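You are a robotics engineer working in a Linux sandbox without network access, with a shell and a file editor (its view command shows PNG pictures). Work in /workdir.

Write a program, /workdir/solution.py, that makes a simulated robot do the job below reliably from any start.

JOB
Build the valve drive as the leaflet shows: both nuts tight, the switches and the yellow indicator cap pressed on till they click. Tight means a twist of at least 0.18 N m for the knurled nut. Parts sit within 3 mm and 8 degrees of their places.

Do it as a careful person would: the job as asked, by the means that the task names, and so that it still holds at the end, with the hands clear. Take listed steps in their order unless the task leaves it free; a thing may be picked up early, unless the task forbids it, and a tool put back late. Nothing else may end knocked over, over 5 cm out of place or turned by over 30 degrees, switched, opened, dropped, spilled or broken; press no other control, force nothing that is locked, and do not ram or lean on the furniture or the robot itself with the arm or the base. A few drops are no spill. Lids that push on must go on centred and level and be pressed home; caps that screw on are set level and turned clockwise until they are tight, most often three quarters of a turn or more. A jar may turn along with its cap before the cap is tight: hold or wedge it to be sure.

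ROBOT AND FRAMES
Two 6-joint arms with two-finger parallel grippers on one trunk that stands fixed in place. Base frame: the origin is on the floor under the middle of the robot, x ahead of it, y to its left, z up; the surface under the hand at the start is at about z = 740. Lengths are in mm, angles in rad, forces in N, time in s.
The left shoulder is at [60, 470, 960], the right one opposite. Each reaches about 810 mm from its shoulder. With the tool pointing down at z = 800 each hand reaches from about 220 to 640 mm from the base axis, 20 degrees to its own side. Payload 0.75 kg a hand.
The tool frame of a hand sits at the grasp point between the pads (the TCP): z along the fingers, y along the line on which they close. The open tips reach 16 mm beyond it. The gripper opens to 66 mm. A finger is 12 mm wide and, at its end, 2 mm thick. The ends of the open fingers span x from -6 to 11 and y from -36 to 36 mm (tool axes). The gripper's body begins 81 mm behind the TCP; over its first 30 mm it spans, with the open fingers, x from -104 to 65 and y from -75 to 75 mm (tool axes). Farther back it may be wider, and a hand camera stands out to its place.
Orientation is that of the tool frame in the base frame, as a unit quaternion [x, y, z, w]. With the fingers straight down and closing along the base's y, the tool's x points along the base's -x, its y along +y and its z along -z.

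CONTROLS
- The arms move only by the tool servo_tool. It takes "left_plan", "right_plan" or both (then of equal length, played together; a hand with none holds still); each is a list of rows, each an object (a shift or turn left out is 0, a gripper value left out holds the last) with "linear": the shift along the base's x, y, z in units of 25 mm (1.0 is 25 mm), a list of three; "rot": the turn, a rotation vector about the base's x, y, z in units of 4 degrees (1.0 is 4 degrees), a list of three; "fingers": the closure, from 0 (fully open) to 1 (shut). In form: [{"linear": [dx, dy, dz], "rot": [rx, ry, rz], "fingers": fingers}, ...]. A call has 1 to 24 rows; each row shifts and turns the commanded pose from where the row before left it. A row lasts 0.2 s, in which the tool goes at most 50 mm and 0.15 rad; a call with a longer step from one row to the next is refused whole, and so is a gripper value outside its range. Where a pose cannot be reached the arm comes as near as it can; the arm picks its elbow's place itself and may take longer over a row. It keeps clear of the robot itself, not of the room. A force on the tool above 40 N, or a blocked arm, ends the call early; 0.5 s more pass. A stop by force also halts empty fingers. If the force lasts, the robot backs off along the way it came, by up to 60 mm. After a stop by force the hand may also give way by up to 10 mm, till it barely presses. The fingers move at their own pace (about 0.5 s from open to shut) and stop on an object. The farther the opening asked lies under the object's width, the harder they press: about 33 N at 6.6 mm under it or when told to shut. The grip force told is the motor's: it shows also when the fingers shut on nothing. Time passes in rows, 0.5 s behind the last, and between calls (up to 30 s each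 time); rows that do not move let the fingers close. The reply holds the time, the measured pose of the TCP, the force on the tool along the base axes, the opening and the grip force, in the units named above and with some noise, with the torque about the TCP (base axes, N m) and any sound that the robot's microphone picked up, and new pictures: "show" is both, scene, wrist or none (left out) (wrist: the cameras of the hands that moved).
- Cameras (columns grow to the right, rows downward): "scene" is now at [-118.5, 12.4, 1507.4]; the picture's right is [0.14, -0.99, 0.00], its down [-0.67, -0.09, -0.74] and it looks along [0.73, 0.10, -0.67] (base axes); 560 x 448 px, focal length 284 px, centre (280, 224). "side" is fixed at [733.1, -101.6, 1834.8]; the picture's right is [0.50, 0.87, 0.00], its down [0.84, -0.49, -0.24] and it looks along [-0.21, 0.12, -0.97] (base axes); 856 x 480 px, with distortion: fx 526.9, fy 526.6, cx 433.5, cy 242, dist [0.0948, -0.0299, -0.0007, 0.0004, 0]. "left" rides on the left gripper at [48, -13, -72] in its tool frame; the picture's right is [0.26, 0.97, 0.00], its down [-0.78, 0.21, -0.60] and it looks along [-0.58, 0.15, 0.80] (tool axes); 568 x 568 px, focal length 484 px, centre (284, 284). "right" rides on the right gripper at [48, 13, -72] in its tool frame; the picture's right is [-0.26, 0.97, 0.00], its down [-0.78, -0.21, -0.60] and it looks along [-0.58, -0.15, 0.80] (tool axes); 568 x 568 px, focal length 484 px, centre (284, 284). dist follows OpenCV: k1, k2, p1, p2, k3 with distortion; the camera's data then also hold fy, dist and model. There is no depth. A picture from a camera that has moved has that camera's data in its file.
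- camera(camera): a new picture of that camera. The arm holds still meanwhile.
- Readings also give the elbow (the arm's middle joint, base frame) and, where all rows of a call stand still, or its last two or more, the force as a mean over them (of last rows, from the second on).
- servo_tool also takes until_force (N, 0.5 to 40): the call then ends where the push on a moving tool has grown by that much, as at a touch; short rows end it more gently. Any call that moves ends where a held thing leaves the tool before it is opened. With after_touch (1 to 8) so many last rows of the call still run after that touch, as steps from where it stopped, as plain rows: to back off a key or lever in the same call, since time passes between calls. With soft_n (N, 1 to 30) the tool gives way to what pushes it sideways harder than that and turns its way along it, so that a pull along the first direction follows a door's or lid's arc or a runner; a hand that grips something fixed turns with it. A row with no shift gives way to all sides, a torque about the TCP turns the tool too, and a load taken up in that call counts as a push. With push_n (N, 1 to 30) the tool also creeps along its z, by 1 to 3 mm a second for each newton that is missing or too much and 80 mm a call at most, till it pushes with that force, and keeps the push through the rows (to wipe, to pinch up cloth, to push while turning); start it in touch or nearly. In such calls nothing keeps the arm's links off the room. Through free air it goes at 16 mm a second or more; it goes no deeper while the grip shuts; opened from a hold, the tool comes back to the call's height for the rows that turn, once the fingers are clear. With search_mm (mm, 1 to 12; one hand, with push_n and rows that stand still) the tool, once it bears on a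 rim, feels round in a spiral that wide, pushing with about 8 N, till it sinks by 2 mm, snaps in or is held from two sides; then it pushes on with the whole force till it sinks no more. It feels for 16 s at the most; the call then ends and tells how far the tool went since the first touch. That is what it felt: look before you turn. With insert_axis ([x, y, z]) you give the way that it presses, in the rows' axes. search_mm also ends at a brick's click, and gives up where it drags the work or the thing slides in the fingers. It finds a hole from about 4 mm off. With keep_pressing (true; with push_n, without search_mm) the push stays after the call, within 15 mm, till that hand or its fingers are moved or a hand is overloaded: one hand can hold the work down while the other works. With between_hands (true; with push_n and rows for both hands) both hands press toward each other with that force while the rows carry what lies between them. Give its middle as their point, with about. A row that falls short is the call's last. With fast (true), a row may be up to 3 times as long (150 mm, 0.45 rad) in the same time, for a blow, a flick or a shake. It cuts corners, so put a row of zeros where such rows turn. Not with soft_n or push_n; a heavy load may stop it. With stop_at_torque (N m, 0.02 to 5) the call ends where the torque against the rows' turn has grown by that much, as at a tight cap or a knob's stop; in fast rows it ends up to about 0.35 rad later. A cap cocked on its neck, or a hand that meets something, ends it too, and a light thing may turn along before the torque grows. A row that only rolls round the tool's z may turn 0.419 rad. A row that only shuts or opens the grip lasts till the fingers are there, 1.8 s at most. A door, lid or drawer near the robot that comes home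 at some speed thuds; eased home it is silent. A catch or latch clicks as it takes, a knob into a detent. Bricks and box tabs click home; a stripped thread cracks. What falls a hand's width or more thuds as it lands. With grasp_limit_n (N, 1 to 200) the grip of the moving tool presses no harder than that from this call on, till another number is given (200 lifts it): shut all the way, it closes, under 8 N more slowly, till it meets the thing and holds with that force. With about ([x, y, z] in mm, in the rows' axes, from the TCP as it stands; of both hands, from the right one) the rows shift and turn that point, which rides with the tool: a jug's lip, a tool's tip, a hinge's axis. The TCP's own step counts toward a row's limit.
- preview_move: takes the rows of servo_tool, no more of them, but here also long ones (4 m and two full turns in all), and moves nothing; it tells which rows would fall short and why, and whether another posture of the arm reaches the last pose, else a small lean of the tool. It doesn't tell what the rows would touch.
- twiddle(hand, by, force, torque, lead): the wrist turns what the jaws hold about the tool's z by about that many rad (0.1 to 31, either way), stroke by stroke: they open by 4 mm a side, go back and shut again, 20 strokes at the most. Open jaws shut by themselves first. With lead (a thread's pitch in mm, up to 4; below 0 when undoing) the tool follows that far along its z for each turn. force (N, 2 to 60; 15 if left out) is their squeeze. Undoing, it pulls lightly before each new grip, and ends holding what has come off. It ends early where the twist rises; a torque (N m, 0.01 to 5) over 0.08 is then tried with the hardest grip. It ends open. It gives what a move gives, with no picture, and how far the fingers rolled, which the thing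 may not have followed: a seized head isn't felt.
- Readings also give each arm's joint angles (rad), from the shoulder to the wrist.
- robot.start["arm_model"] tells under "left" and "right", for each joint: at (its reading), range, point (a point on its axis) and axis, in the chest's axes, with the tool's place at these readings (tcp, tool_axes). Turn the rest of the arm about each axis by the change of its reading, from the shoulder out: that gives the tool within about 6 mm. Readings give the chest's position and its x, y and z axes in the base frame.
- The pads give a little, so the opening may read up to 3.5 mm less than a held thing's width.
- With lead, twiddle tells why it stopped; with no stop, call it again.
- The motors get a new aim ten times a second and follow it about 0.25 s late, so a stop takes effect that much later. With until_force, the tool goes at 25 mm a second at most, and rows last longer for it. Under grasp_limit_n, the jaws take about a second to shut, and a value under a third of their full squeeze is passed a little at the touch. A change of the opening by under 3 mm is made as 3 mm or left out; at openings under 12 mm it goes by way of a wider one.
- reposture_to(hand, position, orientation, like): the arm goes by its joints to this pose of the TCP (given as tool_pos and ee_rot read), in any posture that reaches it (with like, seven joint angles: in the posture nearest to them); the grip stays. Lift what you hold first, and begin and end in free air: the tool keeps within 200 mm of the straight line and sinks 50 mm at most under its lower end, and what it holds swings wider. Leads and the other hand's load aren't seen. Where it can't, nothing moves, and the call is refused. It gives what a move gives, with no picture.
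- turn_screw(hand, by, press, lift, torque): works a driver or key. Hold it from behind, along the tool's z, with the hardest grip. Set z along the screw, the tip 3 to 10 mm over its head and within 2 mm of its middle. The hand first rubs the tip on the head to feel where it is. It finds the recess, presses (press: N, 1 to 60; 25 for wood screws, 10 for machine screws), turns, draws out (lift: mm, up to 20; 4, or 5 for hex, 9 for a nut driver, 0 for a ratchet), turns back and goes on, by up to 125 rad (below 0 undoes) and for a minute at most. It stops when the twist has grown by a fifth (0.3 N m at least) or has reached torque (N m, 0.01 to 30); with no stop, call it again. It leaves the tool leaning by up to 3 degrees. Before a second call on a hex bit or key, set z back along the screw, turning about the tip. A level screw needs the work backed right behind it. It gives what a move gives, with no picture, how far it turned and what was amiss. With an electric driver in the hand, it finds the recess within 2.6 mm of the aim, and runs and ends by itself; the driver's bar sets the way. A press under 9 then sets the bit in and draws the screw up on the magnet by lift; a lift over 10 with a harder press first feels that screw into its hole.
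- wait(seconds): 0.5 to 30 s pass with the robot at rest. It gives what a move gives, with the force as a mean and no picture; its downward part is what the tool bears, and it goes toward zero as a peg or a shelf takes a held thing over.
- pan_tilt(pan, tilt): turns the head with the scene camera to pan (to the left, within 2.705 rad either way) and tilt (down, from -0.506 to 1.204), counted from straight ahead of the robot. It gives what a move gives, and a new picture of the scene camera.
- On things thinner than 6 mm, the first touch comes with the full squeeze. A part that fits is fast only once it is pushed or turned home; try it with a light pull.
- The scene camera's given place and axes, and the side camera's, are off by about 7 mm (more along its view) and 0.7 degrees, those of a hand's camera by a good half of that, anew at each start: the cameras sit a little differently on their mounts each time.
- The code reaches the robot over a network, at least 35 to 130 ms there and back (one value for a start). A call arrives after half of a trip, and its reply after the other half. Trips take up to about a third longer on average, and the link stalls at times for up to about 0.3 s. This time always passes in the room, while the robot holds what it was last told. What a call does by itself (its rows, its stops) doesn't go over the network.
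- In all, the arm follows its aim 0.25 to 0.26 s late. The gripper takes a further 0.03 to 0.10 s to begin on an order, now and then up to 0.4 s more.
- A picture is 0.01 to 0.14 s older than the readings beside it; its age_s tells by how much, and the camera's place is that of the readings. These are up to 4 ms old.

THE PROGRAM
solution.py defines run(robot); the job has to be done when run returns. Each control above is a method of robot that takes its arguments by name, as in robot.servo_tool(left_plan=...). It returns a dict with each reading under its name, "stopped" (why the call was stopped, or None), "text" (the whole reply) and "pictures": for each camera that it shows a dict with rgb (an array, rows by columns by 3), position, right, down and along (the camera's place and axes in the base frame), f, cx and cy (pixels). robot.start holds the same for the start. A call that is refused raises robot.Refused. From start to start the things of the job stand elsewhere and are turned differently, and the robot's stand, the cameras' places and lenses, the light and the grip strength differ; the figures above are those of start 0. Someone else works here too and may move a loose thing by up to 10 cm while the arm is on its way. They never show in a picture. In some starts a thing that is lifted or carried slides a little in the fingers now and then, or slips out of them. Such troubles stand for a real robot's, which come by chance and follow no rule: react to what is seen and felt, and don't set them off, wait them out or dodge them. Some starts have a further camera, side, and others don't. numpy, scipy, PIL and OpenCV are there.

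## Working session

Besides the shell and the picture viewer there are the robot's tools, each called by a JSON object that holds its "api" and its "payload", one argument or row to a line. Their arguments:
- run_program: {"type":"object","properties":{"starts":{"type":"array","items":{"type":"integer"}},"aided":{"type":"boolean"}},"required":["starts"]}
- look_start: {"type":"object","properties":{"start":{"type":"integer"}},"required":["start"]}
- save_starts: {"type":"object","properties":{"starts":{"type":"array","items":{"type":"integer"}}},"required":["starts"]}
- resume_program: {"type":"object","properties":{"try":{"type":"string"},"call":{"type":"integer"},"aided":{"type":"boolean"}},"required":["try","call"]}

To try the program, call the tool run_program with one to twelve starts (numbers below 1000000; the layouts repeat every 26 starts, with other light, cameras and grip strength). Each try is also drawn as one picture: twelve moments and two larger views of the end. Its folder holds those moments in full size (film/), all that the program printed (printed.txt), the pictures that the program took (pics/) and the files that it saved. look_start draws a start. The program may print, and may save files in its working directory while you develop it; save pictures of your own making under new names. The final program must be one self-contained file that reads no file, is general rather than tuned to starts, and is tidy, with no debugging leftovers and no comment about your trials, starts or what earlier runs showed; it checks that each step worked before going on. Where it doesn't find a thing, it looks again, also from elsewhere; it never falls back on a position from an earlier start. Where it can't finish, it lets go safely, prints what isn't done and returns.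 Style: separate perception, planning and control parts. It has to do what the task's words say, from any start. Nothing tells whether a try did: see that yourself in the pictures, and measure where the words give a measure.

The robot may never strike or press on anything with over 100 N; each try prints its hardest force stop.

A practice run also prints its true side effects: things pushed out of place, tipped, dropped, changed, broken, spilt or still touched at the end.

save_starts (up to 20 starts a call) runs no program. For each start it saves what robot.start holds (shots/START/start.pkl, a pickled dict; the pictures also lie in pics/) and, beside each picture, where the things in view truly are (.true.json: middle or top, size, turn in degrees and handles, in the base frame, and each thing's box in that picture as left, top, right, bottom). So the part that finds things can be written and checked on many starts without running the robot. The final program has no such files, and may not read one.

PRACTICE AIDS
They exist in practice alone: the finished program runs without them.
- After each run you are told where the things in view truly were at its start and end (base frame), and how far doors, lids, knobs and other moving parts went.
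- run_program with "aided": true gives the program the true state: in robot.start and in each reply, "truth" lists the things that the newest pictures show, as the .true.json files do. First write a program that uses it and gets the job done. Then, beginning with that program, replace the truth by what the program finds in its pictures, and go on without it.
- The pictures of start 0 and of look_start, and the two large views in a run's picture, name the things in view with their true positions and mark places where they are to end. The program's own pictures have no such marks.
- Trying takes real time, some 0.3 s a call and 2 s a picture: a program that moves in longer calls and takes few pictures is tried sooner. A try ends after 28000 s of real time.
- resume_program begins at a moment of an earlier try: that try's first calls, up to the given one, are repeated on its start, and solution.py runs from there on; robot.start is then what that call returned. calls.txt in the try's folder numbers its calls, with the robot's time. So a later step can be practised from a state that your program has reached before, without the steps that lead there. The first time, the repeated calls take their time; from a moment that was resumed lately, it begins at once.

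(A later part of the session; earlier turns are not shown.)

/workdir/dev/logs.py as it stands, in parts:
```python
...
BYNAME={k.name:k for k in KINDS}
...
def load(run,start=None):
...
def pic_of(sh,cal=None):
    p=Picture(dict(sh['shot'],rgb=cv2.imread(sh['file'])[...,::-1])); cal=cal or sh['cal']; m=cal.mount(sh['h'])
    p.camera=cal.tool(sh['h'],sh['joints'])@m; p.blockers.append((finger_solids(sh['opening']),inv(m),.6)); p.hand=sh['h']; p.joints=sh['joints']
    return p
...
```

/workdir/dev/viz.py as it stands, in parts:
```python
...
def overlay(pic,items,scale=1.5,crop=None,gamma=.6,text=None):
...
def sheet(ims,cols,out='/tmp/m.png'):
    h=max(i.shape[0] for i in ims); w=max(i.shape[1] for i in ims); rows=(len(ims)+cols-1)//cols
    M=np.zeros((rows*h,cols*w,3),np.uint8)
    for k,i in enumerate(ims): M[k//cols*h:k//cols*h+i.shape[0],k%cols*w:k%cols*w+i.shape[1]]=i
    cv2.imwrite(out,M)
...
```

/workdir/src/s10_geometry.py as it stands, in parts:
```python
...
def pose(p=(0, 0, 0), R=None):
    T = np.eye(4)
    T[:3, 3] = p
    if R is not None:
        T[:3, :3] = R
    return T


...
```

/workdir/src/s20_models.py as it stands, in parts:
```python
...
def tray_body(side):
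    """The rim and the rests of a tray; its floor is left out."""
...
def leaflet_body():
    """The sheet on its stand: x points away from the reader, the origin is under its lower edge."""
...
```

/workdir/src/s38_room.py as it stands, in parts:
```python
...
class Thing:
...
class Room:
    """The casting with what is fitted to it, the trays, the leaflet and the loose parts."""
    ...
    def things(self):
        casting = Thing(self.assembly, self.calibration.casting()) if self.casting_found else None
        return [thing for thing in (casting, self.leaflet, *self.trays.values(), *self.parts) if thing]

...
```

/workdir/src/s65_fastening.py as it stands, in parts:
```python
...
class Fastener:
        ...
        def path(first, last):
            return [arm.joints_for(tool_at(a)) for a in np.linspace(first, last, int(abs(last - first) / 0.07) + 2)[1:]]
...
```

View /workdir/runs/023_start10/film.png

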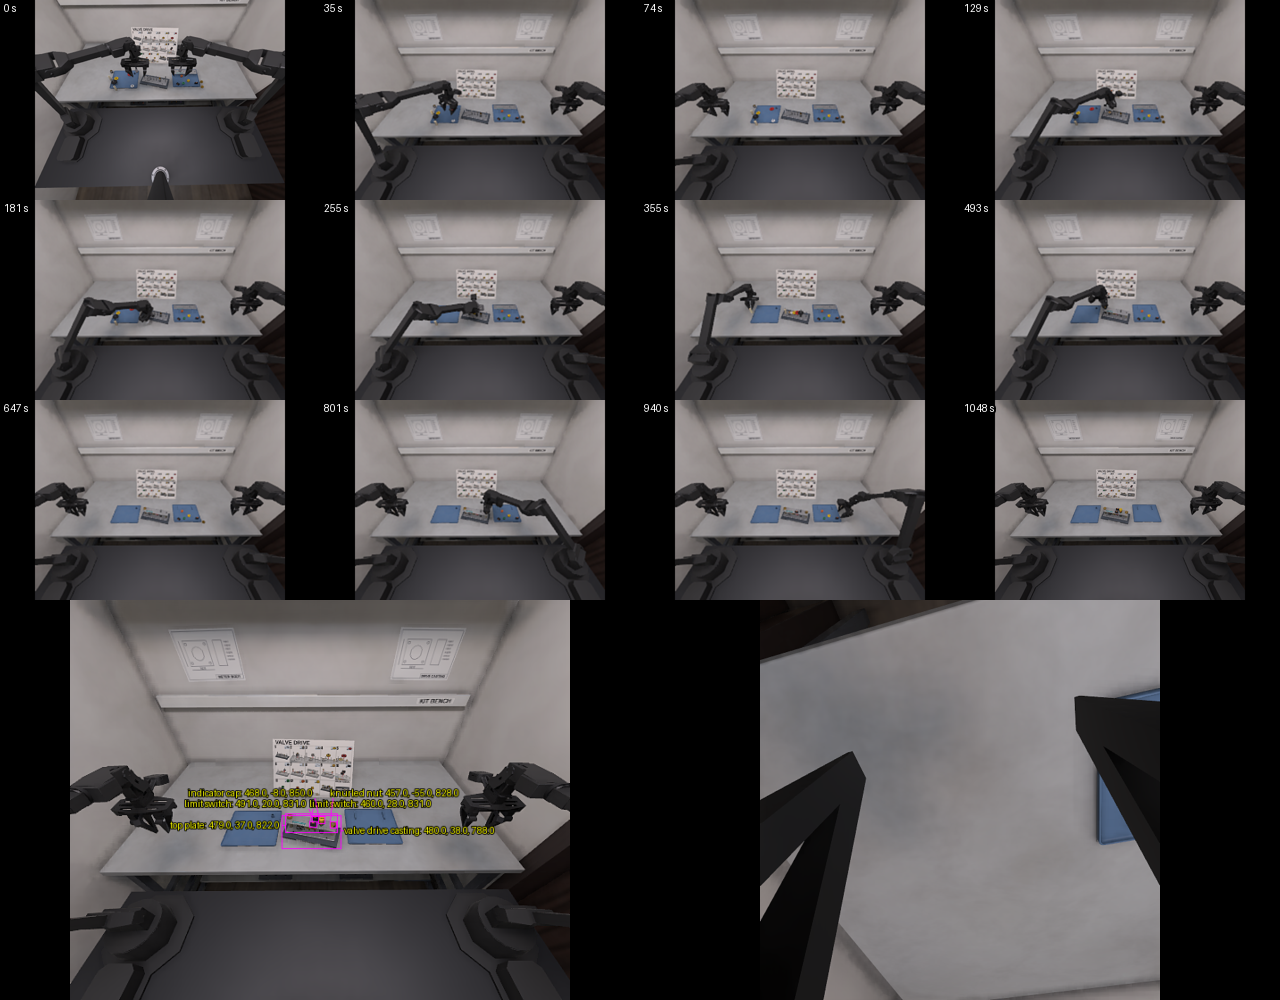

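```bash
cd /workdir; awk '$1>=281' runs/023_start10/notes.txt | grep -v "casting True" | cut -c1-170 | sed 's/  */ /g' | awk '$1<404 || $1>=515' | head -150
```

```text
281 409s seen 0.78 [ 0.4 -0.3 -0.6 -0.3 0.1 0.1]
281 409s == nut
281 409s transfer right False lean 31.68 [ 473.2 -386.2 747. ]
283 414s look [-0.2 0.1 -0.5 -0.3 0.4 -0. ] 0.86
288 421s closed 24.80 26 [ 0.4 -0.7 -0.2 -0.2 0.1 0.1]
290 423s in hand 0.69 [-1.1 -0. 1. 0.4 0.1 -0.2] 24.80
292 428s in hand 0.67 [-1.1 -0.1 1. 0.4 -0.3 -0.3] 24.80
294 430s down 1.50 [ 1.7 -0.5 0.1 -0.1 0.1 -0.3]
297 436s transfer left True lean 0.19 [416.1 104.8 747.1]
301 446s look [ 0.2 -0.2 -0.4 0.5 -0.9 -0. ] 0.86
305 451s closed 24.30 26 [-0.2 -0.9 -1.1 -0.4 -0.2 0.1]
307 453s in hand 0.68 [-0.6 0.2 0.7 -0.2 0.8 0. ] 24.30
309 456s in hand 0.67 [-0.5 0.2 0.8 -0.1 1. 0. ] 24.30
309 456s casting False 0.68 38.04 [-2.4 0.3 -1. 0.1 0.2 -0.1]
310 458s lower 13.00 [-1.4 -1.2 8.6 -0.3 0.2 0. ] [ 4.6 -3.8 1.9] 
311 458s in hand 0.67 [-0.3 0.1 0.7 0.1 1.5 0. ] 24.30
311 458s casting False 0.65 34.73 [-1.5 0.3 -0.8 0. 0.1 0. ]
312 459s aim 0 [ 0.2 -0.5 12.1 -0.5 0. 0.1]
313 461s lower 0.00 [-0.5 -0.4 0.9 -0.1 0.1 -0. ] [ 2.5 -1.7 2.9] 
314 462s lower -2.00 [-0.5 -0.4 -0.9 -0.1 0.1 -0. ] [ 0.2 -0.4 6.4] 
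318 466s casting False 0.70 33.08 [-2.2 0.4 -1. 0. 0.2 -0.2]
318 466s seen 0.69 [-0.4 -1.1 -0.7 0.3 -0.2 -0. ]
318 466s stroke left 297.00 0.00
320 471s seen 0.71 [-0.6 0.4 0.1 -0.1 -0. 0. ]
327 487s turned 297.00 6.62 0.05 [10.1 -8.2 -3.4] [ 0.7 1.1 -0. 0.2 0.1 0. ] 
330 493s seen 0.67 [-0.2 0.1 -0.4 -0.3 -0.4 0. ]
333 504s turned 297.00 5.15 0.05 [ 6.3 -5.3 0.2] [ 1.7 0.6 0.9 -0. -0.2 0.2] 
336 510s casting False 0.62 38.93 [-0.2 0.7 -0.5 0. -0. -0.1]
336 510s seen 0.65 [-0.6 0.2 0.1 0. -0.2 -0. ]
339 521s turned 297.00 4.17 0.05 [ 16. -11.9 -0.2] [ 1.5 0.5 -0.1 -0. -0.2 0.1] 
342 529s stroke left 297.00 0.00
344 530s seen 0.75 [-1.7 -1.2 -1.3 -5.3 3.7 -0.2]
349 544s turned 297.00 1.87 0.06 [ 16.1 -11.6 -2.4] [ 1.7 0.7 -0.5 0.3 -0.2 0.2] 
352 550s casting False 0.60 35.29 [ 0.2 0.7 0.2 -0. -0.1 -0.2]
352 550s seen 0.67 [-0.8 -0. 1.2 -0.3 -0.2 0. ]
355 560s turned 297.00 2.07 -0.00 [ 5.6 -4.5 -3.1] [ 1.4 0.9 -1.4 0.1 -0.3 -0. ] 
358 566s casting False 0.61 36.98 [-0.4 1.1 -0.5 0. 0. -0.1]
358 566s seen 0.67 [-0.7 -0.2 0.2 -0. -0.5 0. ]
361 577s turned 297.00 1.28 0.03 [11.8 -8.2 0.1] [ 1.1 1. -0.1 0.2 -0.1 -0. ] 
364 585s stroke left 297.00 0.00
366 586s seen 0.75 [-1.8 -0.9 -0.8 -4.7 4.7 -0.2]
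370 591s snug 4.00 0.00 [1.1 3.5 0. ] 24.80
371 593s snug 8.00 0.07 [1.5 1.7 0.7] 24.80
372 594s snug 12.00 -0.01 [-0.3 -1.9 -0.1] 24.80
374 603s turned 297.00 0.00 0.04 [ 4. -2.6 -6.1] [-0.2 1.3 -1.4 0.6 0.4 0.4] 
377 609s casting False 0.62 37.09 [-0.7 1. 0.2 -0. -0.2 0.3]
377 609s seen 0.75 [-1.1 -1.6 -0.7 0.6 0. 0. ]
381 613s snug 4.00 0.04 [-1.1 -1.6 0.4] 23.70
382 614s snug 8.00 0.04 [-1.4 -0.5 0.4] 23.30
383 616s snug 12.00 0.00 [2.7 0.3 0. ] 23.30
384 619s turned 115.69 0.00 -0.29 [-1.1 1.8 0.3] [-1.8 1.7 -1.7 0.6 0.8 0. ] stopped in row 14 (left hand): the torque grew by the amount asked; th
391 628s snug 4.00 0.29 [ 0. -1.9 2.9] 24.80
392 629s snug 8.00 0.25 [-0.4 -2.6 2.5] 24.80
393 630s snug 12.00 0.20 [0.9 0. 2. ] 24.60
394 631s snug 16.00 0.08 [-0.7 -2.6 0.8] 24.20
395 632s turned 31.39 0.00 -0.36 [ 6.7 -4.8 2.6] [-1.2 -0.6 -0.5 -0.1 0.4 0. ] stopped in row 4 (left hand): the torque grew by the amount asked; the
399 636s casting False 0.62 35.20 [-1. 1.5 -0.2 0.1 0. 0.2]
399 636s seen 0.67 [-0.7 -1. -0.3 0.6 -0.7 -0. ]
401 638s snug 4.00 0.44 [-1.1 -2.2 4.4] 24.60
515 850s turned 55.83 0.00 -0.03 [-4.8 -5.7 -0.3] [-12.5 12.5 0.7 0.5 0.4 0. ] stopped in row 6 (right hand): the held thing left the tool; the comma
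520 856s snug 4.00 0.35 [1.1 1.1 3.5] 24.40
521 858s snug 8.00 0.36 [-3.3 1.8 3.6] 24.70
522 859s snug 12.00 0.35 [-3.4 0.8 3.5] 24.80
523 860s snug 16.00 0.26 [-1.4 2.2 2.6] 24.80
524 861s snug 20.00 0.18 [ 0.7 -1.8 1.8] 24.70
525 863s snug 24.00 -0.06 [-3.9 1.4 -0.6] 23.90
526 864s turned 38.18 0.00 -0.24 [5.1 5.9 3.6] [-3.4 2.4 -0.5 -0.3 0.1 0. ] stopped in row 4 (right hand): the torque grew by the amount asked; th
531 870s snug 4.00 0.47 [-0.3 -1.5 4.7] 24.30
534 874s seen 0.83 [-0.6 0.7 -0.4 -0.1 -0.1 0. ]
534 874s == switch
534 874s transfer right False lean 9.97 [ 450.2 -174.5 750.4]
536 877s look [-1.1 4.3 1.1 0.3 0.8 -2. ] 0.80
541 883s closed 27.20 28 [ 0.9 0. -0.3 -0. 0. 1.9]
543 884s in hand 0.31 [ 0.7 0.4 0. -0.3 0.5 1.7] 27.20
546 892s in hand 0.89 [0.5 0.5 0.1 0.1 2.3 2.2] 27.20
548 895s down 1.50 [0.4 1.8 0.2 0.6 0. 2.1]
551 899s transfer right True lean 45.50 [ 525.1 -169.6 751. ]
554 906s look [-0.9 -1.3 0.4 -0.4 0.5 0.4] 0.88
559 911s closed 27.00 28 [ 1.4 -0.8 -1.2 0.8 -1.4 0.6]
561 913s in hand 0.84 [ 0.1 -0. -0.1 -0.3 -0.6 1.7] 27.00
563 918s in hand 0.92 [ 2.7 0.1 3.1 -0.1 1.5 0.2] 26.80
565 920s in hand 0.92 [-0.1 -0. 0.2 0. 0. 0.1] 26.80
566 922s lower 12.50 [ 3.2 1.1 7.9 0.2 -1.2 0.5] [ -8. -17.3 2.3] 
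567 922s in hand 0.92 [-0. -0. 0.1 0.1 0.1 0.1] 26.80
569 924s aim 0 [ 2.3 0.2 7.4 -0.2 -0.7 -0.1]
570 926s lower -0.50 [ 0.7 1.4 0.8 0.5 -0.5 0.4] [ -4.3 -10. 4.2] 
571 928s push 14 [-0.1 -0.7 -0.5 -0.6 0.2 0.6] [-1.5 -7.3 19. ] False 
572 929s push 21 [ 0.2 -1. -1.1 -0.4 0.6 0.4] [ 0.9 -0.6 25.9] True 
577 935s seen 0.90 [ 0.9 0. 0.8 -0.3 0.1 0.9]
577 935s == switch
577 935s transfer right True lean 24.50 [ 454.8 -332. 754. ]
579 940s look [-2. 0.2 0.5 -0.1 0.4 -0.3] 0.76
583 945s closed 10.90 12 [-1.1 0.3 0. 0.1 0.4 0.6]
585 946s in hand 0.76 [-0.2 0.2 0.4 0.2 0.6 0.6] 10.90
587 950s in hand 0.77 [ 0.7 0.2 2.6 -0. 0.2 0.6] 10.80
588 952s surprise [ 1.4 -8.7 23.3 4.2 -28.2 8.3]
588 952s lower 12.50 [ 1.7 0.3 13.4 -0. -0.7 0.8] [2.7 2.1 2.7] 
589 952s in hand 0.78 [0.8 0.2 2.4 0. 0.6 0.6] 10.80
590 953s aim 0 [ 0.7 -0.2 12.5 -0.3 -0.8 0.2]
591 955s lower -0.50 [-0.6 -0.2 7.5 0.3 0.1 1.2] [14.1 13. 1.8] 
592 957s helped [ 2.4 -0.1 0.6 0.3 -1. 2.1] [-4.3 -2.8 3.5]
593 958s push 14 [ 0.1 0.1 -0.1 -0.3 -0. 0.2] [-3.2 -0.8 14.4] False 
594 960s push 21 [ 0.1 -0. -0.5 -0.3 -0.1 0.4] [18.1 19.2 23.6] False 
595 961s push 27 [ 0. 0.2 -1.3 -0.5 -0.4 0.6] [ 7. 9.7 23.7] True 
598 966s surprise [ 3.6 -14.5 34.8 4.7 -35.3 3.2]
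600 967s seen 0.79 [ 0.9 -0.5 0. -0.4 -0.3 2.3]
600 967s == green cam
600 967s transfer right True lean 12.19 [ 460. -221.1 749.4]
603 971s look [-2.5 0.5 -1. 0.3 0. -0.4] 0.86
606 975s closed 25.70 27.20 [-0. 0.1 0.4 0.5 0.3 -1.2]
608 977s in hand 0.75 [-1.6 -0.3 1.1 0.1 -0.5 -0.4] 25.70
609 980s surprise [ -4.6 -15.9 28.8 -9.8 -18.7 -14. ]
612 982s in hand 0.74 [-1.7 -0.3 1.1 0.2 -0.5 -0.7] 25.70
613 984s lower 35.70 [ 0.7 0.9 36.5 -0.2 0. -0.3] [-0.8 -1. 3.2] 
614 984s in hand 0.69 [-1.6 -0.4 1. 0.3 -0.6 -0.6] 25.70
616 986s aim 0 [ 1.4 0.9 33.3 -0.1 -0.2 -0.2]
617 987s lower 22.70 [-1.5 0.4 25.1 0.1 0.4 -0.2] [2.6 2.5 3.3] 
618 989s lower -2.00 [-1.9 0.8 1.3 0.2 0.6 -0.3] [2.6 1.9 3.7] 
622 993s seen 0.86 [-1.2 0.4 0.1 -0.2 0.1 1.6]
622 993s == orange cam
622 993s transfer right True lean 16.55 [ 544. -214.3 746. ]
624 996s look [-2.7 -0.2 2.9 0.1 0.3 0.6] 0.88
628 1001s closed 25.70 27.20 [ 0.3 0.5 0.7 0.4 -0.2 -0.2]
630 1002s in hand 0.63 [-1.5 -0.2 1.1 -0.3 -0.5 -0.4] 25.70
632 1006s in hand 0.70 [-1.5 -0.2 1.2 -0.1 -0.4 -0.2] 25.70
633 1007s lower 26.70 [ 0.4 0.7 24.3 -0.1 -0.2 -0. ] [4. 3.4 2.9] 
634 1007s in hand 0.72 [-1.6 -0.3 1.2 0. -0.5 -0.5] 25.70
634 1007s aim 0 [ 0.7 0.3 24.4 0.1 -0.1 0.2]
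635 1009s lower 13.70 [-0.1 0.9 15.1 0.2 0.2 -0.1] [-0.9 -1.6 1.7] 
636 1010s lower -2.00 [-0.6 0.9 0.8 0. 0.4 -0.1] [3. 2.5 3.8] 
640 1015s seen 0.78 [-0.9 0.7 0.1 -0.2 0.2 2.3]
640 1015s == indicator cap
640 1015s transfer right True lean 16.18 [ 482.4 -268.1 752.8]
642 1019s look [ 0.5 0.3 0.2 -0.1 -0.1 -0.1] 0.89
645 1023s closed 24.70 26 [ 0.7 0.8 0.9 0.6 -0.3 -0.5]
647 1024s in hand 0.72 [-1.3 -0.1 0.4 0.4 0.5 -0.2] 24.70
649 1028s in hand 0.71 [-1.5 -0.1 0.8 0.2 0.5 -0.1] 24.70
650 1030s lower 14.70 [ 1.8 0.6 13.2 -0. -0.4 -0.3] [2.8 3.9 3.5] 
651 1030s in hand 0.73 [-1.4 -0.1 0.6 0.2 0.5 -0.1] 24.70
652 1031s aim 0 [ 0.6 0.2 12.5 0.1 0.1 0. ]
653 1032s lower 1.70 [ 0.8 -0.1 3.9 0. 0.1 -0.3] [2. 2.2 2.8] 
654 1033s lower -2.00 [-0.1 0.4 2.7 0.2 0.1 -0.2] [-10. -10.9 2.1] 
655 1035s helped [-0.4 0.7 2.5 0.1 0.2 -0.5] [ 7.1 9.1 13.5]
656 1036s push 14 [-0.4 -0.6 -0.1 0. 0.1 -0.4] [ 5.1 6.6 18.4] False 
657 1038s push 21 [-1.1 -0.8 -1.4 -0. 0.2 -0.3] [ 6.3 7.1 25.3] True 
662 1043s seen 0.81 [-0.7 0.2 2.3 -0.2 -0.2 -0.9]
```

```bash
cd /workdir; show(){ awk -v a=$2 -v b=$3 '$1>=a && $1<=b' runs/023_start$1/notes.txt | grep -E "stroke|turned|snug|SETB|seen" | sed 's/  */ /g; s/stopped in row/STOP/; s/the torque grew by.*/tq/; s/\[ /[/g' | cut -c1-140; }; echo "-- 10"; show 10 440 515; echo "-- 2"; show 2 290 360; echo ...; show 2 545 594
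```

```text
-- 10
440 710s seen 0.74 [-0.7 0.4 -0. -0.4 -0.1 0. ]
444 721s turned 297.00 5.21 0.08 [3.1 3.2 1. ] [1.1 -1.6 0.5 -0.2 -0.2 0.5] 
447 728s stroke right 297.00 0.00
449 730s seen 0.75 [-0.5 0.7 -0.2 -0.2 -0.1 0. ]
454 744s turned 297.00 3.95 0.05 [14.9 13.4 -2.4] [1.3 -1.3 -0.3 0.1 -0.5 0.4] 
457 749s seen 0.74 [-0.7 0.5 0. -0.3 -0.2 0. ]
460 760s turned 297.00 2.94 0.03 [10.3 10.5 -0.8] [0.8 -1.6 -0. -0.3 -0.3 0.4] 
463 766s seen 0.65 [-0.7 0.6 0.3 -0.3 -0. 0. ]
467 777s turned 297.00 2.26 0.02 [14.1 13.3 -0.2] [1. -0.5 0.1 0.3 -0.3 0.3] 
470 784s stroke right 297.00 0.00
472 786s seen 0.76 [-0.6 0.6 -0.3 -0.1 -0.2 0. ]
477 800s turned 297.00 0.91 0.05 [16.8 15.6 -3.6] [1.2 -0.4 -0.2 0.1 -0.4 0.2] 
480 805s seen 0.77 [-0.7 0.4 -0.2 -0.5 0. -0. ]
482 808s snug 4.00 0.03 [2.9 -0.7 0.3] 23.10
483 809s snug 8.00 0.01 [-1.7 0.5 0.1] 23.10
484 810s snug 12.00 0.00 [0.6 -2. 0. ] 23.10
485 814s turned 116.46 0.00 -0.23 [-4.6 -3.9 0.2] [1.7 2.2 -0. 0.4 -0.6 0. ] STOP 14 (right hand): tq
491 821s snug 4.00 0.31 [1.3 0.5 3.1] 24.80
492 822s snug 8.00 0.24 [0.7 -2.2 2.4] 24.80
493 824s snug 12.00 0.13 [1.1 -0.9 1.3] 24.60
494 825s turned 37.64 0.00 -0.09 [-3.4 -4.4 -0.3] [-3.2 2.2 -0.2 -0.4 0.2 -0. ] STOP 5 (right hand): tq
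498 829s seen 0.76 [-0.7 0.5 -0.2 -0.2 0.1 -0. ]
500 831s snug 4.00 0.36 [1.6 -0.6 3.6] 24.60
501 833s snug 8.00 0.36 [0.3 -2.7 3.6] 24.80
502 834s snug 12.00 0.23 [2.7 -1.4 2.3] 24.80
503 835s snug 16.00 0.21 [-1.6 0.1 2.1] 24.80
504 836s snug 20.00 0.13 [-1.5 1.5 1.3] 24.40
505 838s turned 37.97 0.00 -0.16 [1.1 2.5 2.7] [-3.4 2.6 0.2 -0.4 0.3 -0. ] STOP 5 (right hand): tq
510 843s snug 4.00 0.40 [2.9 -2.1 4. ] 24.40
511 844s snug 8.00 0.33 [1.3 -3.5 3.3] 24.80
512 846s snug 12.00 0.29 [-1.3 -1.5 2.9] 24.80
513 847s snug 16.00 0.23 [-2. 0. 2.3] 24.80
514 848s snug 20.00 0.13 [-1.1 1.3 1.3] 24.60
515 850s turned 55.83 0.00 -0.03 [-4.8 -5.7 -0.3] [-12.5 12.5 0.7 0.5 0.4 0. ] STOP 6 (right hand): the held thing left the tool; the comma
-- 2
291 443s seen 0.76 [0.5 -0.2 -1.1 -0.3 0.3 -0. ]
293 445s snug 4.00 0.00 [2.3 0.4 0. ] 23.60
294 446s snug 8.00 0.01 [-2.5 0.3 0.1] 23.20
295 448s snug 12.00 0.05 [1.8 1.4 0.5] 23.20
296 451s turned 121.62 0.00 -0.20 [-1.7 3.5 -0.2] [0.9 1. -0. -0.4 0. 0. ] STOP 15 (left hand): tq
301 458s snug 4.00 0.37 [-2. -0.4 3.7] 24.70
302 459s snug 8.00 0.31 [-1. -1.4 3.1] 24.70
303 460s snug 12.00 0.26 [1.4 2.4 2.6] 24.70
304 461s snug 16.00 0.16 [-1.1 -1.8 1.6] 24.70
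305 462s snug 20.00 0.07 [-1.1 -1.9 0.7] 24.30
306 464s turned 35.67 0.00 -0.29 [2.3 -2.9 3.1] [-0.4 -0.8 -0.2 -0. 0.4 0. ] STOP 4 (left hand): tq
310 467s seen 0.78 [0.5 -0.2 -1.2 -0.3 0.3 -0. ]
313 471s snug 4.00 0.38 [-1.5 -0.6 3.8] 24.30
314 472s snug 8.00 0.43 [-0.7 -0.4 4.3] 24.70
317 474s seen 0.78 [0.1 -0.3 -0.6 0.1 0.3 0. ]
353 526s seen 0.73 [0.1 -0.1 0.3 0.1 -0.2 -0. ]
353 526s stroke left 297.00 0.00
355 530s seen 0.70 [0.6 -0.3 -0.2 0.1 0.2 0. ]
360 543s turned 297.00 7.04 0.04 [10.8 -7.1 -1.8] [0.8 0.8 -0.2 -0.1 -0.1 0.6] 
...
547 814s snug 4.00 0.38 [1.6 0.9 3.8] 24.70
548 815s snug 8.00 0.37 [-2.1 -2.1 3.7] 24.70
549 816s snug 12.00 0.30 [-2.2 -1.6 3. ] 24.70
550 818s snug 16.00 0.22 [0. -0.1 2.2] 24.70
551 819s snug 20.00 0.09 [-0.2 1.7 0.9] 24.30
552 820s turned 34.03 0.00 -0.06 [-1.1 -0.2 1.6] [0.1 0.1 0.2 -0.2 0.2 0. ] STOP 4 (left hand): tq
556 823s seen 0.75 [0.7 -0.1 -0.5 -0.1 0.2 -0. ]
559 826s snug 4.00 0.35 [2. 2.3 3.5] 24.70
560 828s snug 8.00 0.39 [-1.2 1.5 3.9] 24.70
561 829s snug 12.00 0.23 [-0.7 -1.4 2.3] 25.10
562 830s snug 16.00 0.18 [-1.2 -0.7 1.8] 24.70
563 831s snug 20.00 0.15 [-0.2 0.7 1.5] 24.30
564 832s turned 37.01 0.00 -0.08 [4.5 -3. -0.6] [0.2 -4.8 0.2 -0.7 0.1 0. ] STOP 5 (left hand): tq
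569 838s snug 4.00 0.39 [0.3 -0.2 3.9] 24.30
570 839s snug 8.00 0.38 [-1.6 0.3 3.8] 24.70
571 840s snug 12.00 0.32 [-0.9 1. 3.2] 25.10
572 841s snug 16.00 0.21 [0.6 1.1 2.1] 24.70
573 842s snug 20.00 0.12 [0.4 3.2 1.2] 24.30
574 844s turned 35.70 0.00 -0.07 [5.1 -3.4 3.4] [0.6 0.4 -0.3 -0.3 0.3 0. ] STOP 5 (left hand): tq
580 850s snug 4.00 0.40 [1.2 0.8 4. ] 24.30
581 851s snug 8.00 0.37 [1.1 0.4 3.7] 24.70
582 852s snug 12.00 0.31 [-0.8 -0.2 3.1] 24.70
583 853s snug 16.00 0.21 [-0.4 -1.1 2.1] 24.70
584 854s snug 20.00 0.08 [-2. -1.6 0.8] 24.70
585 856s turned 36.11 0.00 -0.07 [-3.2 2.6 -0.8] [0.3 -1.3 -0.6 0. 0.1 -0. ] STOP 4 (left hand): tq
590 861s snug 4.00 0.41 [-0.9 -2.8 4.1] 24.30
591 863s snug 8.00 0.42 [-1.2 1.4 4.2] 24.70
594 865s seen 0.72 [0.6 -0.2 -0.1 0. 0.3 0. ]
```

```bash
cd /workdir; show(){ awk -v a=$2 -v b=$3 '$1>=a && $1<=b' runs/023_start$1/notes.txt | grep -E "stroke|turned|snug|SETB|seen" | sed 's/  */ /g; s/stopped in row/STOP/; s/the torque grew by.*/tq/; s/\[ /[/g' | cut -c1-140; }; echo "-- 23"; show 23 218 720 | awk 'NR<26 || NR%12==0' | head -60; echo "-- 14"; show 14 420 490; echo "-- 22"; show 22 453 560
```

```text
-- 23
218 306s seen 0.74 [-0.4 0.5 -0.1 0. -0.1 -0.1]
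239 334s seen 0.64 [0.3 -0.2 -0.6 -0.3 0.1 -0. ]
239 334s stroke left 297.00 0.00
243 344s seen 0.73 [-0.2 -0.5 -0.3 0. 0.1 0. ]
248 358s turned 297.00 6.39 0.06 [5.4 -7.2 -1.6] [-0.6 -0.7 0.1 0. -0.3 0.3] 
251 363s seen 0.67 [-0.1 -0.5 0.2 0. -0.3 -0. ]
254 375s turned 297.00 5.58 0.06 [3.8 -5.9 -1.9] [-1.1 -0.3 -0.7 0.3 -0.1 -0.2] 
257 380s seen 0.64 [-0.3 -0.2 -0.3 0.2 -0.2 -0. ]
260 392s turned 297.00 4.26 -0.00 [3.2 -4.5 0.8] [-0.5 -0.2 0.8 0.1 -0.1 -0.1] 
263 399s stroke left 297.00 0.00
265 400s seen 0.72 [0.3 -0.4 0.1 0.4 0. 0. ]
270 414s turned 297.00 3.37 0.01 [6.1 -8.2 -4.3] [-0.6 -0.5 0.2 0.1 -0.1 0.2] 
273 419s seen 0.73 [-0.1 -0.2 0. -0.2 0.1 -0. ]
276 431s turned 297.00 2.37 0.03 [4.6 -6.2 -0.7] [-0. -0.7 -0.3 0.4 -0.1 0. ] 
279 437s seen 0.65 [-0.4 -0.3 -0.2 -0. -0.1 0. ]
282 449s turned 297.00 1.15 -0.00 [4.8 -7.5 0.9] [-0.8 -0.6 -0.1 0.4 -0.1 0. ] 
285 455s stroke left 297.00 0.00
287 456s seen 0.73 [-0.1 -0.5 0.3 0.3 0.2 0. ]
292 470s turned 297.00 0.45 0.06 [4.6 -7.1 -9.6] [-0.5 -0.3 -1. 0.3 0.2 -0.1] 
295 475s seen 0.72 [-0.2 -0.2 -0.4 -0.3 -0. 0. ]
297 478s snug 4.00 0.07 [-2.6 -3.3 0.7] 24.80
298 479s snug 8.00 0.06 [2.1 1.6 0.6] 24.80
299 480s snug 12.00 0.03 [2.4 2.7 0.3] 24.80
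300 486s turned 154.54 0.00 -0.20 [-0.4 0.6 0.2] [0.9 -1.4 -0.2 -0.1 0.6 -0. ] STOP 20 (left hand): tq
304 490s seen 0.73 [-0.1 -0.3 -0.6 -0.2 -0.3 0. ]
324 514s snug 12.00 0.09 [-1.5 -1.7 0.9] 23.80
348 542s snug 8.00 0.11 [1.9 1.8 1.1] 24.50
372 570s snug 8.00 0.17 [0.5 0.5 1.7] 24.50
396 598s snug 4.00 0.19 [-0.6 -1.3 1.9] 24.80
420 626s snug 12.00 0.09 [0.4 0.3 0.9] 24.20
444 655s snug 12.00 0.14 [1.1 0.6 1.4] 24.30
468 683s snug 4.00 0.25 [-1. -2.4 2.5] 24.80
488 707s snug 12.00 0.15 [1.5 1.4 1.5] 24.30
512 734s snug 8.00 0.18 [1.2 0.5 1.8] 24.60
532 759s turned 27.48 0.00 -0.18 [-0.6 2. 2.3] [0.6 2.4 0.6 0.1 0.5 0. ] STOP 4 (left hand): tq
556 787s snug 4.00 0.28 [-0.6 -1.1 2.8] 24.80
576 811s turned 27.71 0.00 -0.06 [1.7 -0.8 4. ] [0.7 1.3 -0.1 0.2 0.4 -0. ] STOP 4 (left hand): tq
600 839s snug 4.00 0.31 [0.6 0.3 3.1] 24.80
620 863s snug 16.00 0.11 [-0.9 -1.6 1.1] 24.30
641 887s snug 20.00 0.05 [-1.4 -2.1 0.5] 23.80
664 915s snug 16.00 0.12 [0.9 0.4 1.2] 24.30
684 939s turned 31.82 0.00 -0.12 [1.2 -0.7 4.4] [0.7 1.8 -0.2 0.1 0.3 0. ] STOP 4 (left hand): tq
708 967s snug 4.00 0.36 [-0.8 -1.2 3.6] 24.80
-- 14
448 639s seen 0.67 [0.7 1.1 0.5 -0.2 0.3 -0. ]
448 639s stroke left 63.00 44.00
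450 641s seen 0.66 [0. 1.7 1.1 -0.4 0.3 -0. ]
456 650s turned 63.00 7.20 -0.08 [2.3 -1.1 2.8] [0.6 -0.5 3.1 0.2 -0.6 -0.3] 
461 657s SETBACK the fingers did not close on the nut
464 660s seen 0.73 [3.4 -10.5 -1.1 0.3 1. 0. ]
464 660s SETBACK the nut is not in its place
476 672s SETBACK the left hand was stopped on its way
479 676s SETBACK the left hand was stopped on its way
482 680s SETBACK the left hand was stopped on its way
485 683s SETBACK the left hand was stopped on its way
488 687s SETBACK the left hand was stopped on its way
489 689s SETBACK the nut slipped out of the fingers
-- 22
453 658s seen 0.67 [0.1 -0.3 0. 0.1 -0. -0. ]
474 686s seen 0.63 [0.9 -1.3 1. 0.2 0.7 0. ]
474 686s stroke right 51.00 48.00
477 688s seen 0.62 [1.1 -0.9 1.6 -0. 0.6 -0. ]
481 695s turned 51.00 7.20 -0.13 [-9.3 -12.5 1. ] [1.8 -1.3 -1.2 0.4 0.2 -0.3] 
486 705s turned 51.00 7.02 -0.21 [-9.3 -12.2 1.1] [2.2 -1.3 -1.2 0.6 0.2 -0.2] 
490 713s turned 51.00 6.85 -0.17 [-11.5 -14.3 3.3] [2. -1.2 -0.4 0.8 0.4 -0.3] 
493 718s seen 0.18 [0.9 -1. 1.9 0.3 0.2 0. ]
493 718s SETBACK the nut is not seen on its post
495 720s seen 0.60 [1.1 -0.8 1.6 0. 0.7 0. ]
495 720s stroke right 51.00 48.00
497 722s seen 0.60 [1. -0.7 1.2 -0. 0.6 -0. ]
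501 729s turned 51.00 7.20 -0.22 [-0.2 -2.5 -0.8] [2.5 -1.4 -0. 0.8 -0. -0.3] 
505 736s turned 51.00 7.02 -0.31 [-13.8 -16.1 3.3] [1.6 -0.9 -0.9 0.6 0.6 -0.8] 
510 746s turned 51.00 6.85 -0.26 [-12.8 -14.8 3.6] [0.3 -1. -1.1 0.6 0.5 -0.5] 
513 751s seen 0.19 [0.8 -1.1 1.2 0.4 0.3 0. ]
513 751s SETBACK the nut is not seen on its post
515 753s seen 0.63 [1. -0.9 1. 0.1 0.6 0. ]
515 753s stroke right 51.00 48.00
517 755s seen 0.64 [0.9 -0.6 0.6 0.1 0.7 0. ]
522 763s turned 51.00 7.20 -0.31 [-10.7 -13. 1.9] [-0. -1.3 -1.1 0.8 0.4 -0.6] 
526 771s turned 51.00 7.02 -0.30 [-11.2 -15. 3.1] [-0.7 -1. -0.1 0.7 0.2 -0.4] 
530 780s turned 51.00 6.85 -0.17 [-15.3 -17.6 4. ] [0.3 -1. 0.4 0.4 0.5 -0.3] 
533 784s seen 0.20 [0.7 -1. 1. 0.4 0.4 0. ]
533 784s SETBACK the nut is not seen on its post
535 786s seen 0.59 [0.8 -0.5 0.7 0.1 0.7 0. ]
535 786s stroke right 51.00 48.00
537 788s seen 0.62 [0.7 -0.7 0.1 0.1 0.7 0. ]
543 796s turned 51.00 7.20 -0.19 [-15.3 -16.4 6. ] [2. -0.8 1.5 0.2 -0. -0.4] 
548 806s turned 51.00 7.02 -0.23 [-5.5 -7.6 3.2] [1. -0.9 -1. 0.4 0.2 -0.5] 
554 816s turned 51.00 6.85 -0.25 [-11.4 -14. 1.2] [0.1 -1.1 -2.6 0.7 0.6 -0.3] 
557 820s seen 0.19 [0.7 -1. 0.3 0.4 0.3 0. ]
557 820s SETBACK the nut is not seen on its post
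559 823s seen 0.59 [0.7 -0.7 0.2 0.1 0.7 0. ]
559 823s stroke right 51.00 48.00
```

```bash
cd /workdir; cat tools/calls.py; cat dev/viz.py; python3 tools/calls.py 23 14 450 466 | cut -c1-220
```

```text
import sys; sys.path.insert(0,'/workdir/dev')
from logs import *
D=load(int(sys.argv[1]),int(sys.argv[2])); a,b=int(sys.argv[3]),int(sys.argv[4]); cal=Calibration(); prev={}
for c in D['calls']:
    for h in HANDS:
        if h+'_plan' in c['kw'] or c['kw'].get('hand')==h:
            q=inverse(h,reading(c,h)); cal.state=c['state']; T=cal.tool(h,q); lead=inverse(h,c['cmd'][h])-q-lag_of(q)[0]
            if a<=c['n']<=b:
                print(c['n'],h[0],'%-8s'%[s for s in c['stack'] if s not in('play','follow','move','<genexpr>','g')][0][:8],len(c['kw'].get(h+'_plan',[])),'tip',apply(T,TIP),'dq',np.round((q-prev.get(h,q))*1e3).astype(int),'lead',np.round(lead*1e3).astype(int),'F',np.round(c['r'][h+'_force']).astype(int),c['r'][h+'_gripper_width'],(c['r']['stopped'] or '')[:70],c['r'].get('heard',''))
            prev[h]=q
    if c['name']=='camera' and a<=c['n']<=b: print(c['n'],'camera',c['stack'][3:5])
print(q.round(2))
import sys; sys.path.insert(0,'/workdir/src')
from s30_tracking import *
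def overlay(pic,items,scale=1.5,crop=None,gamma=.6,text=None):
    im=(255*(pic.rgb[...,::-1]/255.)**gamma).astype(np.uint8)
    im=cv2.resize(im,None,fx=scale,fy=scale,interpolation=cv2.INTER_CUBIC)
    for it in items:
        body,T=it[:2]; col=it[2] if len(it)>2 else (0,0,255)
        px=visible_edges(pic,body,T)[2]
        for u in (px+.5)*scale-.5: cv2.circle(im,tuple(np.round(u*8).astype(int)),6,col,-1,cv2.LINE_AA,3)
    if crop is not None:
        x0,y0,x1,y1=[int(c*scale) for c in crop]; im=im[max(y0,0):y1,max(x0,0):x1].copy()
    if text: cv2.putText(im,text,(4,16),0,.5,(0,255,255),1,cv2.LINE_AA)
    return im
def sheet(ims,cols,out='/tmp/m.png'):
    h=max(i.shape[0] for i in ims); w=max(i.shape[1] for i in ims); rows=(len(ims)+cols-1)//cols
    M=np.zeros((rows*h,cols*w,3),np.uint8)
    for k,i in enumerate(ims): M[k//cols*h:k//cols*h+i.shape[0],k%cols*w:k%cols*w+i.shape[1]]=i
    cv2.imwrite(out,M)
def bundle(build,dims,free,views,prior_w=None,rounds=3,verbose=True):
    """views: dict(pic,T,exp,cov,arg). Adjusts dims[free] and all poses."""
    for rd in range(rounds):
        obs=[]; H=np.zeros((len(free),)*2); g=np.zeros(len(free)); cache={}
        def B(arg,k=None):
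            if (arg,k) not in cache:
                d=dict(dims)
                if k: d[k]+=.01
                cache[arg,k]=build(d,arg)
            return cache[arg,k]
        for v in views:
            b=B(v.get('arg')); f=refine(v['pic'],b,v['T'],v['exp'],v['cov'],(4,3) if rd else (6,4,3)); v['T']=T=f.pose; v['fit']=f
            idx,seen,px,n,w=visible_edges(v['pic'],b,T)
            if len(idx)<8: continue
            place,st=edge_candidates(v['pic'],px,n,4); sp=max(.8,2.2-.35*rd)
            sh=st*np.exp(-.5*(place/sp)**2); sh/=sh.sum(1,keepdims=True)+.15; W=w*sh.sum(1)/2; r=(sh*place).sum(1)/np.maximum(sh.sum(1),1e-9)
            J=edge_jacobian(v['pic'],seen,n,T[:3,3]); eye=inv(T)[:3,3]
            D=np.array([((v['pic'].project(apply(T,B(v.get('arg'),k).edges(eye)[0][idx]))-px)*n).sum(1)/.01 for k in free]).T
            P=np.linalg.inv(v['cov']); A=(J.T*W)@J+P; C=(J.T*W)@D; bp=J.T@(W*r)+P@gap(v['exp'],T)
            H+=(D.T*W)@D-C.T@np.linalg.solve(A,C); g+=D.T@(W*r)-C.T@np.linalg.solve(A,bp); obs.append((v,A,C,bp))
        H+=np.eye(len(free))*2; s=np.linalg.solve(H,g)
        for k,x in zip(free,s): dims[k]+=x
        for v,A,C,bp in obs: v['T']=nudged(v['T'],np.linalg.solve(A,bp-C@s))
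        if verbose: print(rd,'agree %.3f'%np.mean([v['fit'].agreement for v in views]),'step %.2f'%np.abs(s).max())
    sd=np.sqrt(np.diag(np.linalg.inv(H)))
    print(' '.join('%s=%.2f(%.2f)'%(k,dims[k],e) for k,e in zip(free,sd)))
def plot(x,Y,title='',w=640,h=220,lim=None,bars=None):
    Y=np.asarray(Y,float).reshape(len(x),-1); x=np.asarray(x,float); im=np.full((h,w,3),255,np.uint8); lo,hi=lim or (Y.min(),Y.max())
    U=((x-x.min())/max(np.ptp(x),1e-9)*(w-50)+40).astype(int); V=lambda y:np.clip((hi-y)/max(hi-lo,1e-9)*(h-30)+15,0,h).astype(int)
    for y in np.linspace(lo,hi,5): cv2.line(im,(40,int(V(y))),(w,int(V(y))),(200,200,200)); cv2.putText(im,'%.3g'%y,(0,int(V(y))+4),0,.4,(0,0,0))
    if bars is not None:
        for u,b in zip(U,bars): cv2.line(im,(int(u),h),(int(u),int(h-b)),(150,150,150),2)
    for k,c in zip(range(Y.shape[1]),[(0,0,255),(0,160,0),(255,0,0),(0,160,200),(200,0,200),(160,160,0)]):
        P=np.c_[U,V(Y[:,k])].astype(np.int32); cv2.polylines(im,[P],False,c,1,cv2.LINE_AA)
        for p in P: cv2.circle(im,tuple(map(int,p)),2,c,-1)
    cv2.putText(im,'%s  x %.4g..%.4g'%(title,x.min(),x.max()),(50,12),0,.45,(0,0,0)); return im
450 camera ['screw', 'tighten']
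451 l screw    3 tip [653.5  77.9 862. ] dq [-12  58 -60   3  -7  -7] lead [  0  11  10 -12 -12  11] F [-14  13   1] 34.9  
452 l screw    4 tip [660.6  80.2 838.4] dq [ -9  71 -64  -2  -2 -14] lead [  0  25 -19  -5   4   4] F [-14  12   1] 34.9  
453 l settle   2 tip [661.1  76.  837.9] dq [  1  17 -33  19   5  -6] lead [  3   5  23 -13 -22  15] F [-12  11   2] 34.9  
454 l settle   2 tip [660.9  79.  839.2] dq [ 1  1 -8 -8 19 -2] lead [ 3  4  9 -6 -6  8] F [-10   8   0] 34.9  
455 l grip     1 tip [661.1  79.2 839.4] dq [ 0  4 -8  0  6 -1] lead [  3   0  17  -5 -11   8] F [-12  11   0] 24.2  
456 l screw    12 tip [660.9  77.3 840.6] dq [ -255   -15    29  1154   -25 -1811] lead [-3 21 -6  8  0  4] F [ 2 -1  3] 23.1  
457 l grip     1 tip [661.7  77.6 840.5] dq [ -2  10 -20   0  11   8] lead [ -1  11  14   8 -11  -4] F [-11   4   3] 34.1  
458 l screw    12 tip [672.6 103.8 833.2] dq [  220   -11    41 -1164    -8  1801] lead [ 41  19 -22  -5  -7  23] F [-12  15   1] 32.9  
459 l settle   2 tip [672.9 103.  833.1] dq [  0  17 -37  14  22 -20] lead [ 43  -2  13  -5 -39  37] F [-24  24   1] 32.5  
460 l settle   3 tip [672.7 103.  832.9] dq [-1 -3  7  3 -4 -2] lead [ 45 -17  -5   3 -19  25] F [-6 10 -4] 32.5  
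461 l grip     1 tip [663.   79.8 840.3] dq [ 32   0 -18   8  -5  15] lead [ 13 -16  12  -5 -15  10] F [10 -8  0] 0.0  
462 l grip     1 tip [666.4  84.3 841.2] dq [-7 -2  4 -5 -4  5] lead [ 21 -14   8   0 -10   5] F [ 9 -5 -4] 5.6  
463 l free_han 5 tip [650.   81.9 880.3] dq [  20 -143  157  -18   -9   38] lead [  6 -12  -5   0   9  -3] F [ 15 -12  -3] 6.0  
464 camera ['check_on_casting', 'advance']
465 l sync     0 tip [648.6  81.  880.1] dq [ 2 -2  2  3  2  2] lead [  4 -11  -7  -3   6  -5] F [-3  4 -2] 6.0  
466 l travel   8 tip [651.2  75.  878.3] dq [-131 -117  231  611 -317 -966] lead [ 0 -8 -1  4 -8 -4] F [ 16 -11  -2] 65.8  
[-0.  -0.4  2.1  0.   1.4  0.1]
```

```bash
cd /workdir; cat > tools/shots.py <<'E'
"shots.py RUN START n1,n2,... [scale] [cols]: pictures at these calls with the believed things drawn"
import sys; sys.path.insert(0,'/workdir/dev')
from logs import *
def room_at(sh):
    room=Room(copy.deepcopy(sh['cal'])); room.casting_found=True
    room.trays={k:Thing(tray_body(k),T,quality=.8) for k,T in sh['trays'].items()}
    if sh['leaflet'] is not None: room.leaflet=Thing(leaflet_body(),sh['leaflet'])
    for n,T in sh['parts']: room.parts.append(Thing(BYNAME[n].body,T,BYNAME[n],.8))
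    for i in sh['fitted']:
        p=Thing(STEPS[i].kind.body,pose(),STEPS[i].kind); room.parts.append(p); room.fit(STEPS[i],p)
    return room
if __name__=='__main__':
    D=load(int(sys.argv[1]),int(sys.argv[2])); ns=list(map(int,sys.argv[3].split(','))); sc=float(sys.argv[4]) if len(sys.argv)>4 else .8; ims=[]
    for n in ns:
        sh=min(D['shots'],key=lambda s:abs(s['n']-n)); p=pic_of(sh); room=room_at(sh); b=inv(p.camera)
        items=[(t.body,b@t.pose,(0,0,255) if t.kind else (0,255,0)) for t in room.things() if t.kind or t.body is room.assembly] if len(sys.argv)<7 else []
        ims.append(overlay(p,items,sc,text='%d %s %s'%(sh['n'],sh['h'],sh['stack'][2] if len(sh['stack'])>2 else '')))
    sheet(ims,int(sys.argv[5]) if len(sys.argv)>5 else 3)
E
python3 tools/shots.py 23 14 448,450,464 0.8; python3 - <<'E'
import sys; sys.path.insert(0,'/workdir/dev')
from logs import *
D=load(23,14)
for c in D['calls']:
    if 440<=c['n']<=490 and c['r'].get('truth'):
        print(c['n'],[(t['name'][:7],t['centre'],t['yaw']) for t in c['r']['truth'] if t['name'] in('valve drive casting',)])
c=[c for c in D['calls'] if c['n']==458][0]; print(c['r']['text'][:600])
for r in c['kw']['left_plan']: print(np.array(r['linear'])*25,np.array(r['rot'])*4)
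print(np.round(c['r']['left_joint angles'],2))
E
```

```text
440 [('valve d', [560.0, 94.0, 788.0], -4.0)]
441 [('valve d', [560.0, 94.0, 788.0], -4.0)]
442 [('valve d', [560.0, 94.0, 788.0], -4.0)]
443 [('valve d', [560.0, 94.0, 788.0], -4.0)]
444 [('valve d', [560.0, 94.0, 788.0], -4.0)]
445 [('valve d', [560.0, 94.0, 788.0], -4.0)]
446 [('valve d', [560.0, 94.0, 788.0], -4.0)]
447 [('valve d', [560.0, 94.0, 788.0], -4.0)]
448 [('valve d', [560.0, 94.0, 788.0], -4.0)]
449 [('valve d', [560.0, 94.0, 788.0], -4.0)]
450 [('valve d', [560.0, 94.0, 788.0], -4.0)]
451 [('valve d', [560.0, 94.0, 788.0], -4.0)]
452 [('valve d', [560.0, 94.0, 788.0], -4.0)]
453 [('valve d', [560.0, 94.0, 788.0], -4.0)]
454 [('valve d', [560.0, 94.0, 788.0], -4.0)]
455 [('valve d', [560.0, 94.0, 788.0], -4.0)]
456 [('valve d', [560.0, 94.0, 788.0], -4.0)]
457 [('valve d', [560.0, 94.0, 788.0], -4.0)]
458 [('valve d', [564.0, 87.0, 788.0], -7.0)]
459 [('valve d', [564.0, 87.0, 788.0], -7.0)]
460 [('valve d', [564.0, 87.0, 788.0], -7.0)]
461 [('valve d', [564.0, 86.0, 788.0], -7.0)]
462 [('valve d', [564.0, 86.0, 788.0], -7.0)]
463 [('valve d', [564.0, 86.0, 788.0], -7.0)]
464 [('valve d', [564.0, 86.0, 788.0], -7.0)]
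465 [('valve d', [564.0, 86.0, 788.0], -7.0)]
466 [('valve d', [564.0, 86.0, 788.0], -7.0)]
467 [('valve d', [564.0, 86.0, 788.0], -7.0)]
468 [('valve d', [564.0, 86.0, 788.0], -7.0)]
469 [('valve d', [564.0, 86.0, 788.0], -7.0)]
470 [('valve d', [564.0, 86.0, 788.0], -7.0)]
471 [('valve d', [564.0, 86.0, 788.0], -7.0)]
472 [('valve d', [564.0, 86.0, 788.0], -7.0)]
473 [('valve d', [564.0, 88.0, 788.0], -6.0)]
474 [('valve d', [564.0, 88.0, 788.0], -6.0)]
475 [('valve d', [563.0, 89.0, 788.0], -6.0)]
476 [('valve d', [562.0, 92.0, 788.0], -5.0)]
477 [('valve d', [561.0, 96.0, 788.0], -2.0)]
478 [('valve d', [561.0, 96.0, 788.0], -2.0)]
479 [('valve d', [558.0, 100.0, 788.0], -1.0)]
480 [('valve d', [557.0, 103.0, 788.0], 1.0)]
481 [('valve d', [557.0, 104.0, 788.0], 1.0)]
482 [('valve d', [554.0, 107.0, 788.0], 3.0)]
483 [('valve d', [553.0, 111.0, 788.0], 5.0)]
484 [('valve d', [553.0, 111.0, 788.0], 5.0)]
485 [('valve d', [550.0, 115.0, 788.0], 7.0)]
486 [('valve d', [549.0, 119.0, 788.0], 9.0)]
487 [('valve d', [549.0, 120.0, 788.0], 9.0)]
488 [('valve d', [547.0, 123.0, 788.0], 11.0)]
489 [('valve d', [546.0, 125.0, 788.0], 12.0)]
490 [('valve d', [546.0, 125.0, 788.0], 12.0)]
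time_s: 654.2
left_tool_pos: [663.9, 114.5, 844.3]
left_ee_rot: [0.032, 0.929, 0.049, 0.364]
left_force: [-12.4, 14.8, 1.1]
left_mean force: [-16.64, 17.49, 0.49]
left_wrist_torque: [-0.12, 0.0, -0.35]
left_gripper_width: 32.9
left_gripper_force: 0.0
left_joint angles: [0.668, 1.155, 0.0, 0.538, -0.621, 0.956, 0.834]
left_elbow: [294.1, 284.9, 1027.1]
right_tool_pos: [301.0, -475.6, 1009.0]
right_ee_rot: [0.045, 0.999, 0.006, 0.007]
right_force: [1.1, 1.3, -0.4]
right_mean force: [1.25, -0.06, -0.35]
right_wrist_torque: [0.02, -0.02, 0.01]
right_gripper_width: 65.9
right_gripper_force: 0.1
rig
[ 0.8 -3.1 17.7] [-0.6 -1.7  7. ]
[-0.9 -0.7  0.1] [-0.2 -0.1  7.3]
[-0.4 -0.5  0.3] [-0.2 -0.2  7.3]
[-0.  -0.4  0.6] [-0.2 -0.2  7.3]
[ -0.9   0.9 -15.2] [0.8 0.9 7.1]
[ 0.4  0.1 -0.5] [ 0.1 -0.4  7.3]
[ 0.4 -0.3  1.4] [-0.1 -0.5  7.3]
[ 0.2 -0.5  1.3] [-0.2 -0.5  7.3]
[-0.3 -0.5  1.1] [-0.3 -0.4  7.3]
[0. 0. 0.] [0. 0. 0.]
[0. 0. 0.] [0. 0. 0.]
[0. 0. 0.] [0. 0. 0.]
[ 0.7  1.2  0.   0.5 -0.6  1.   0.8]
```

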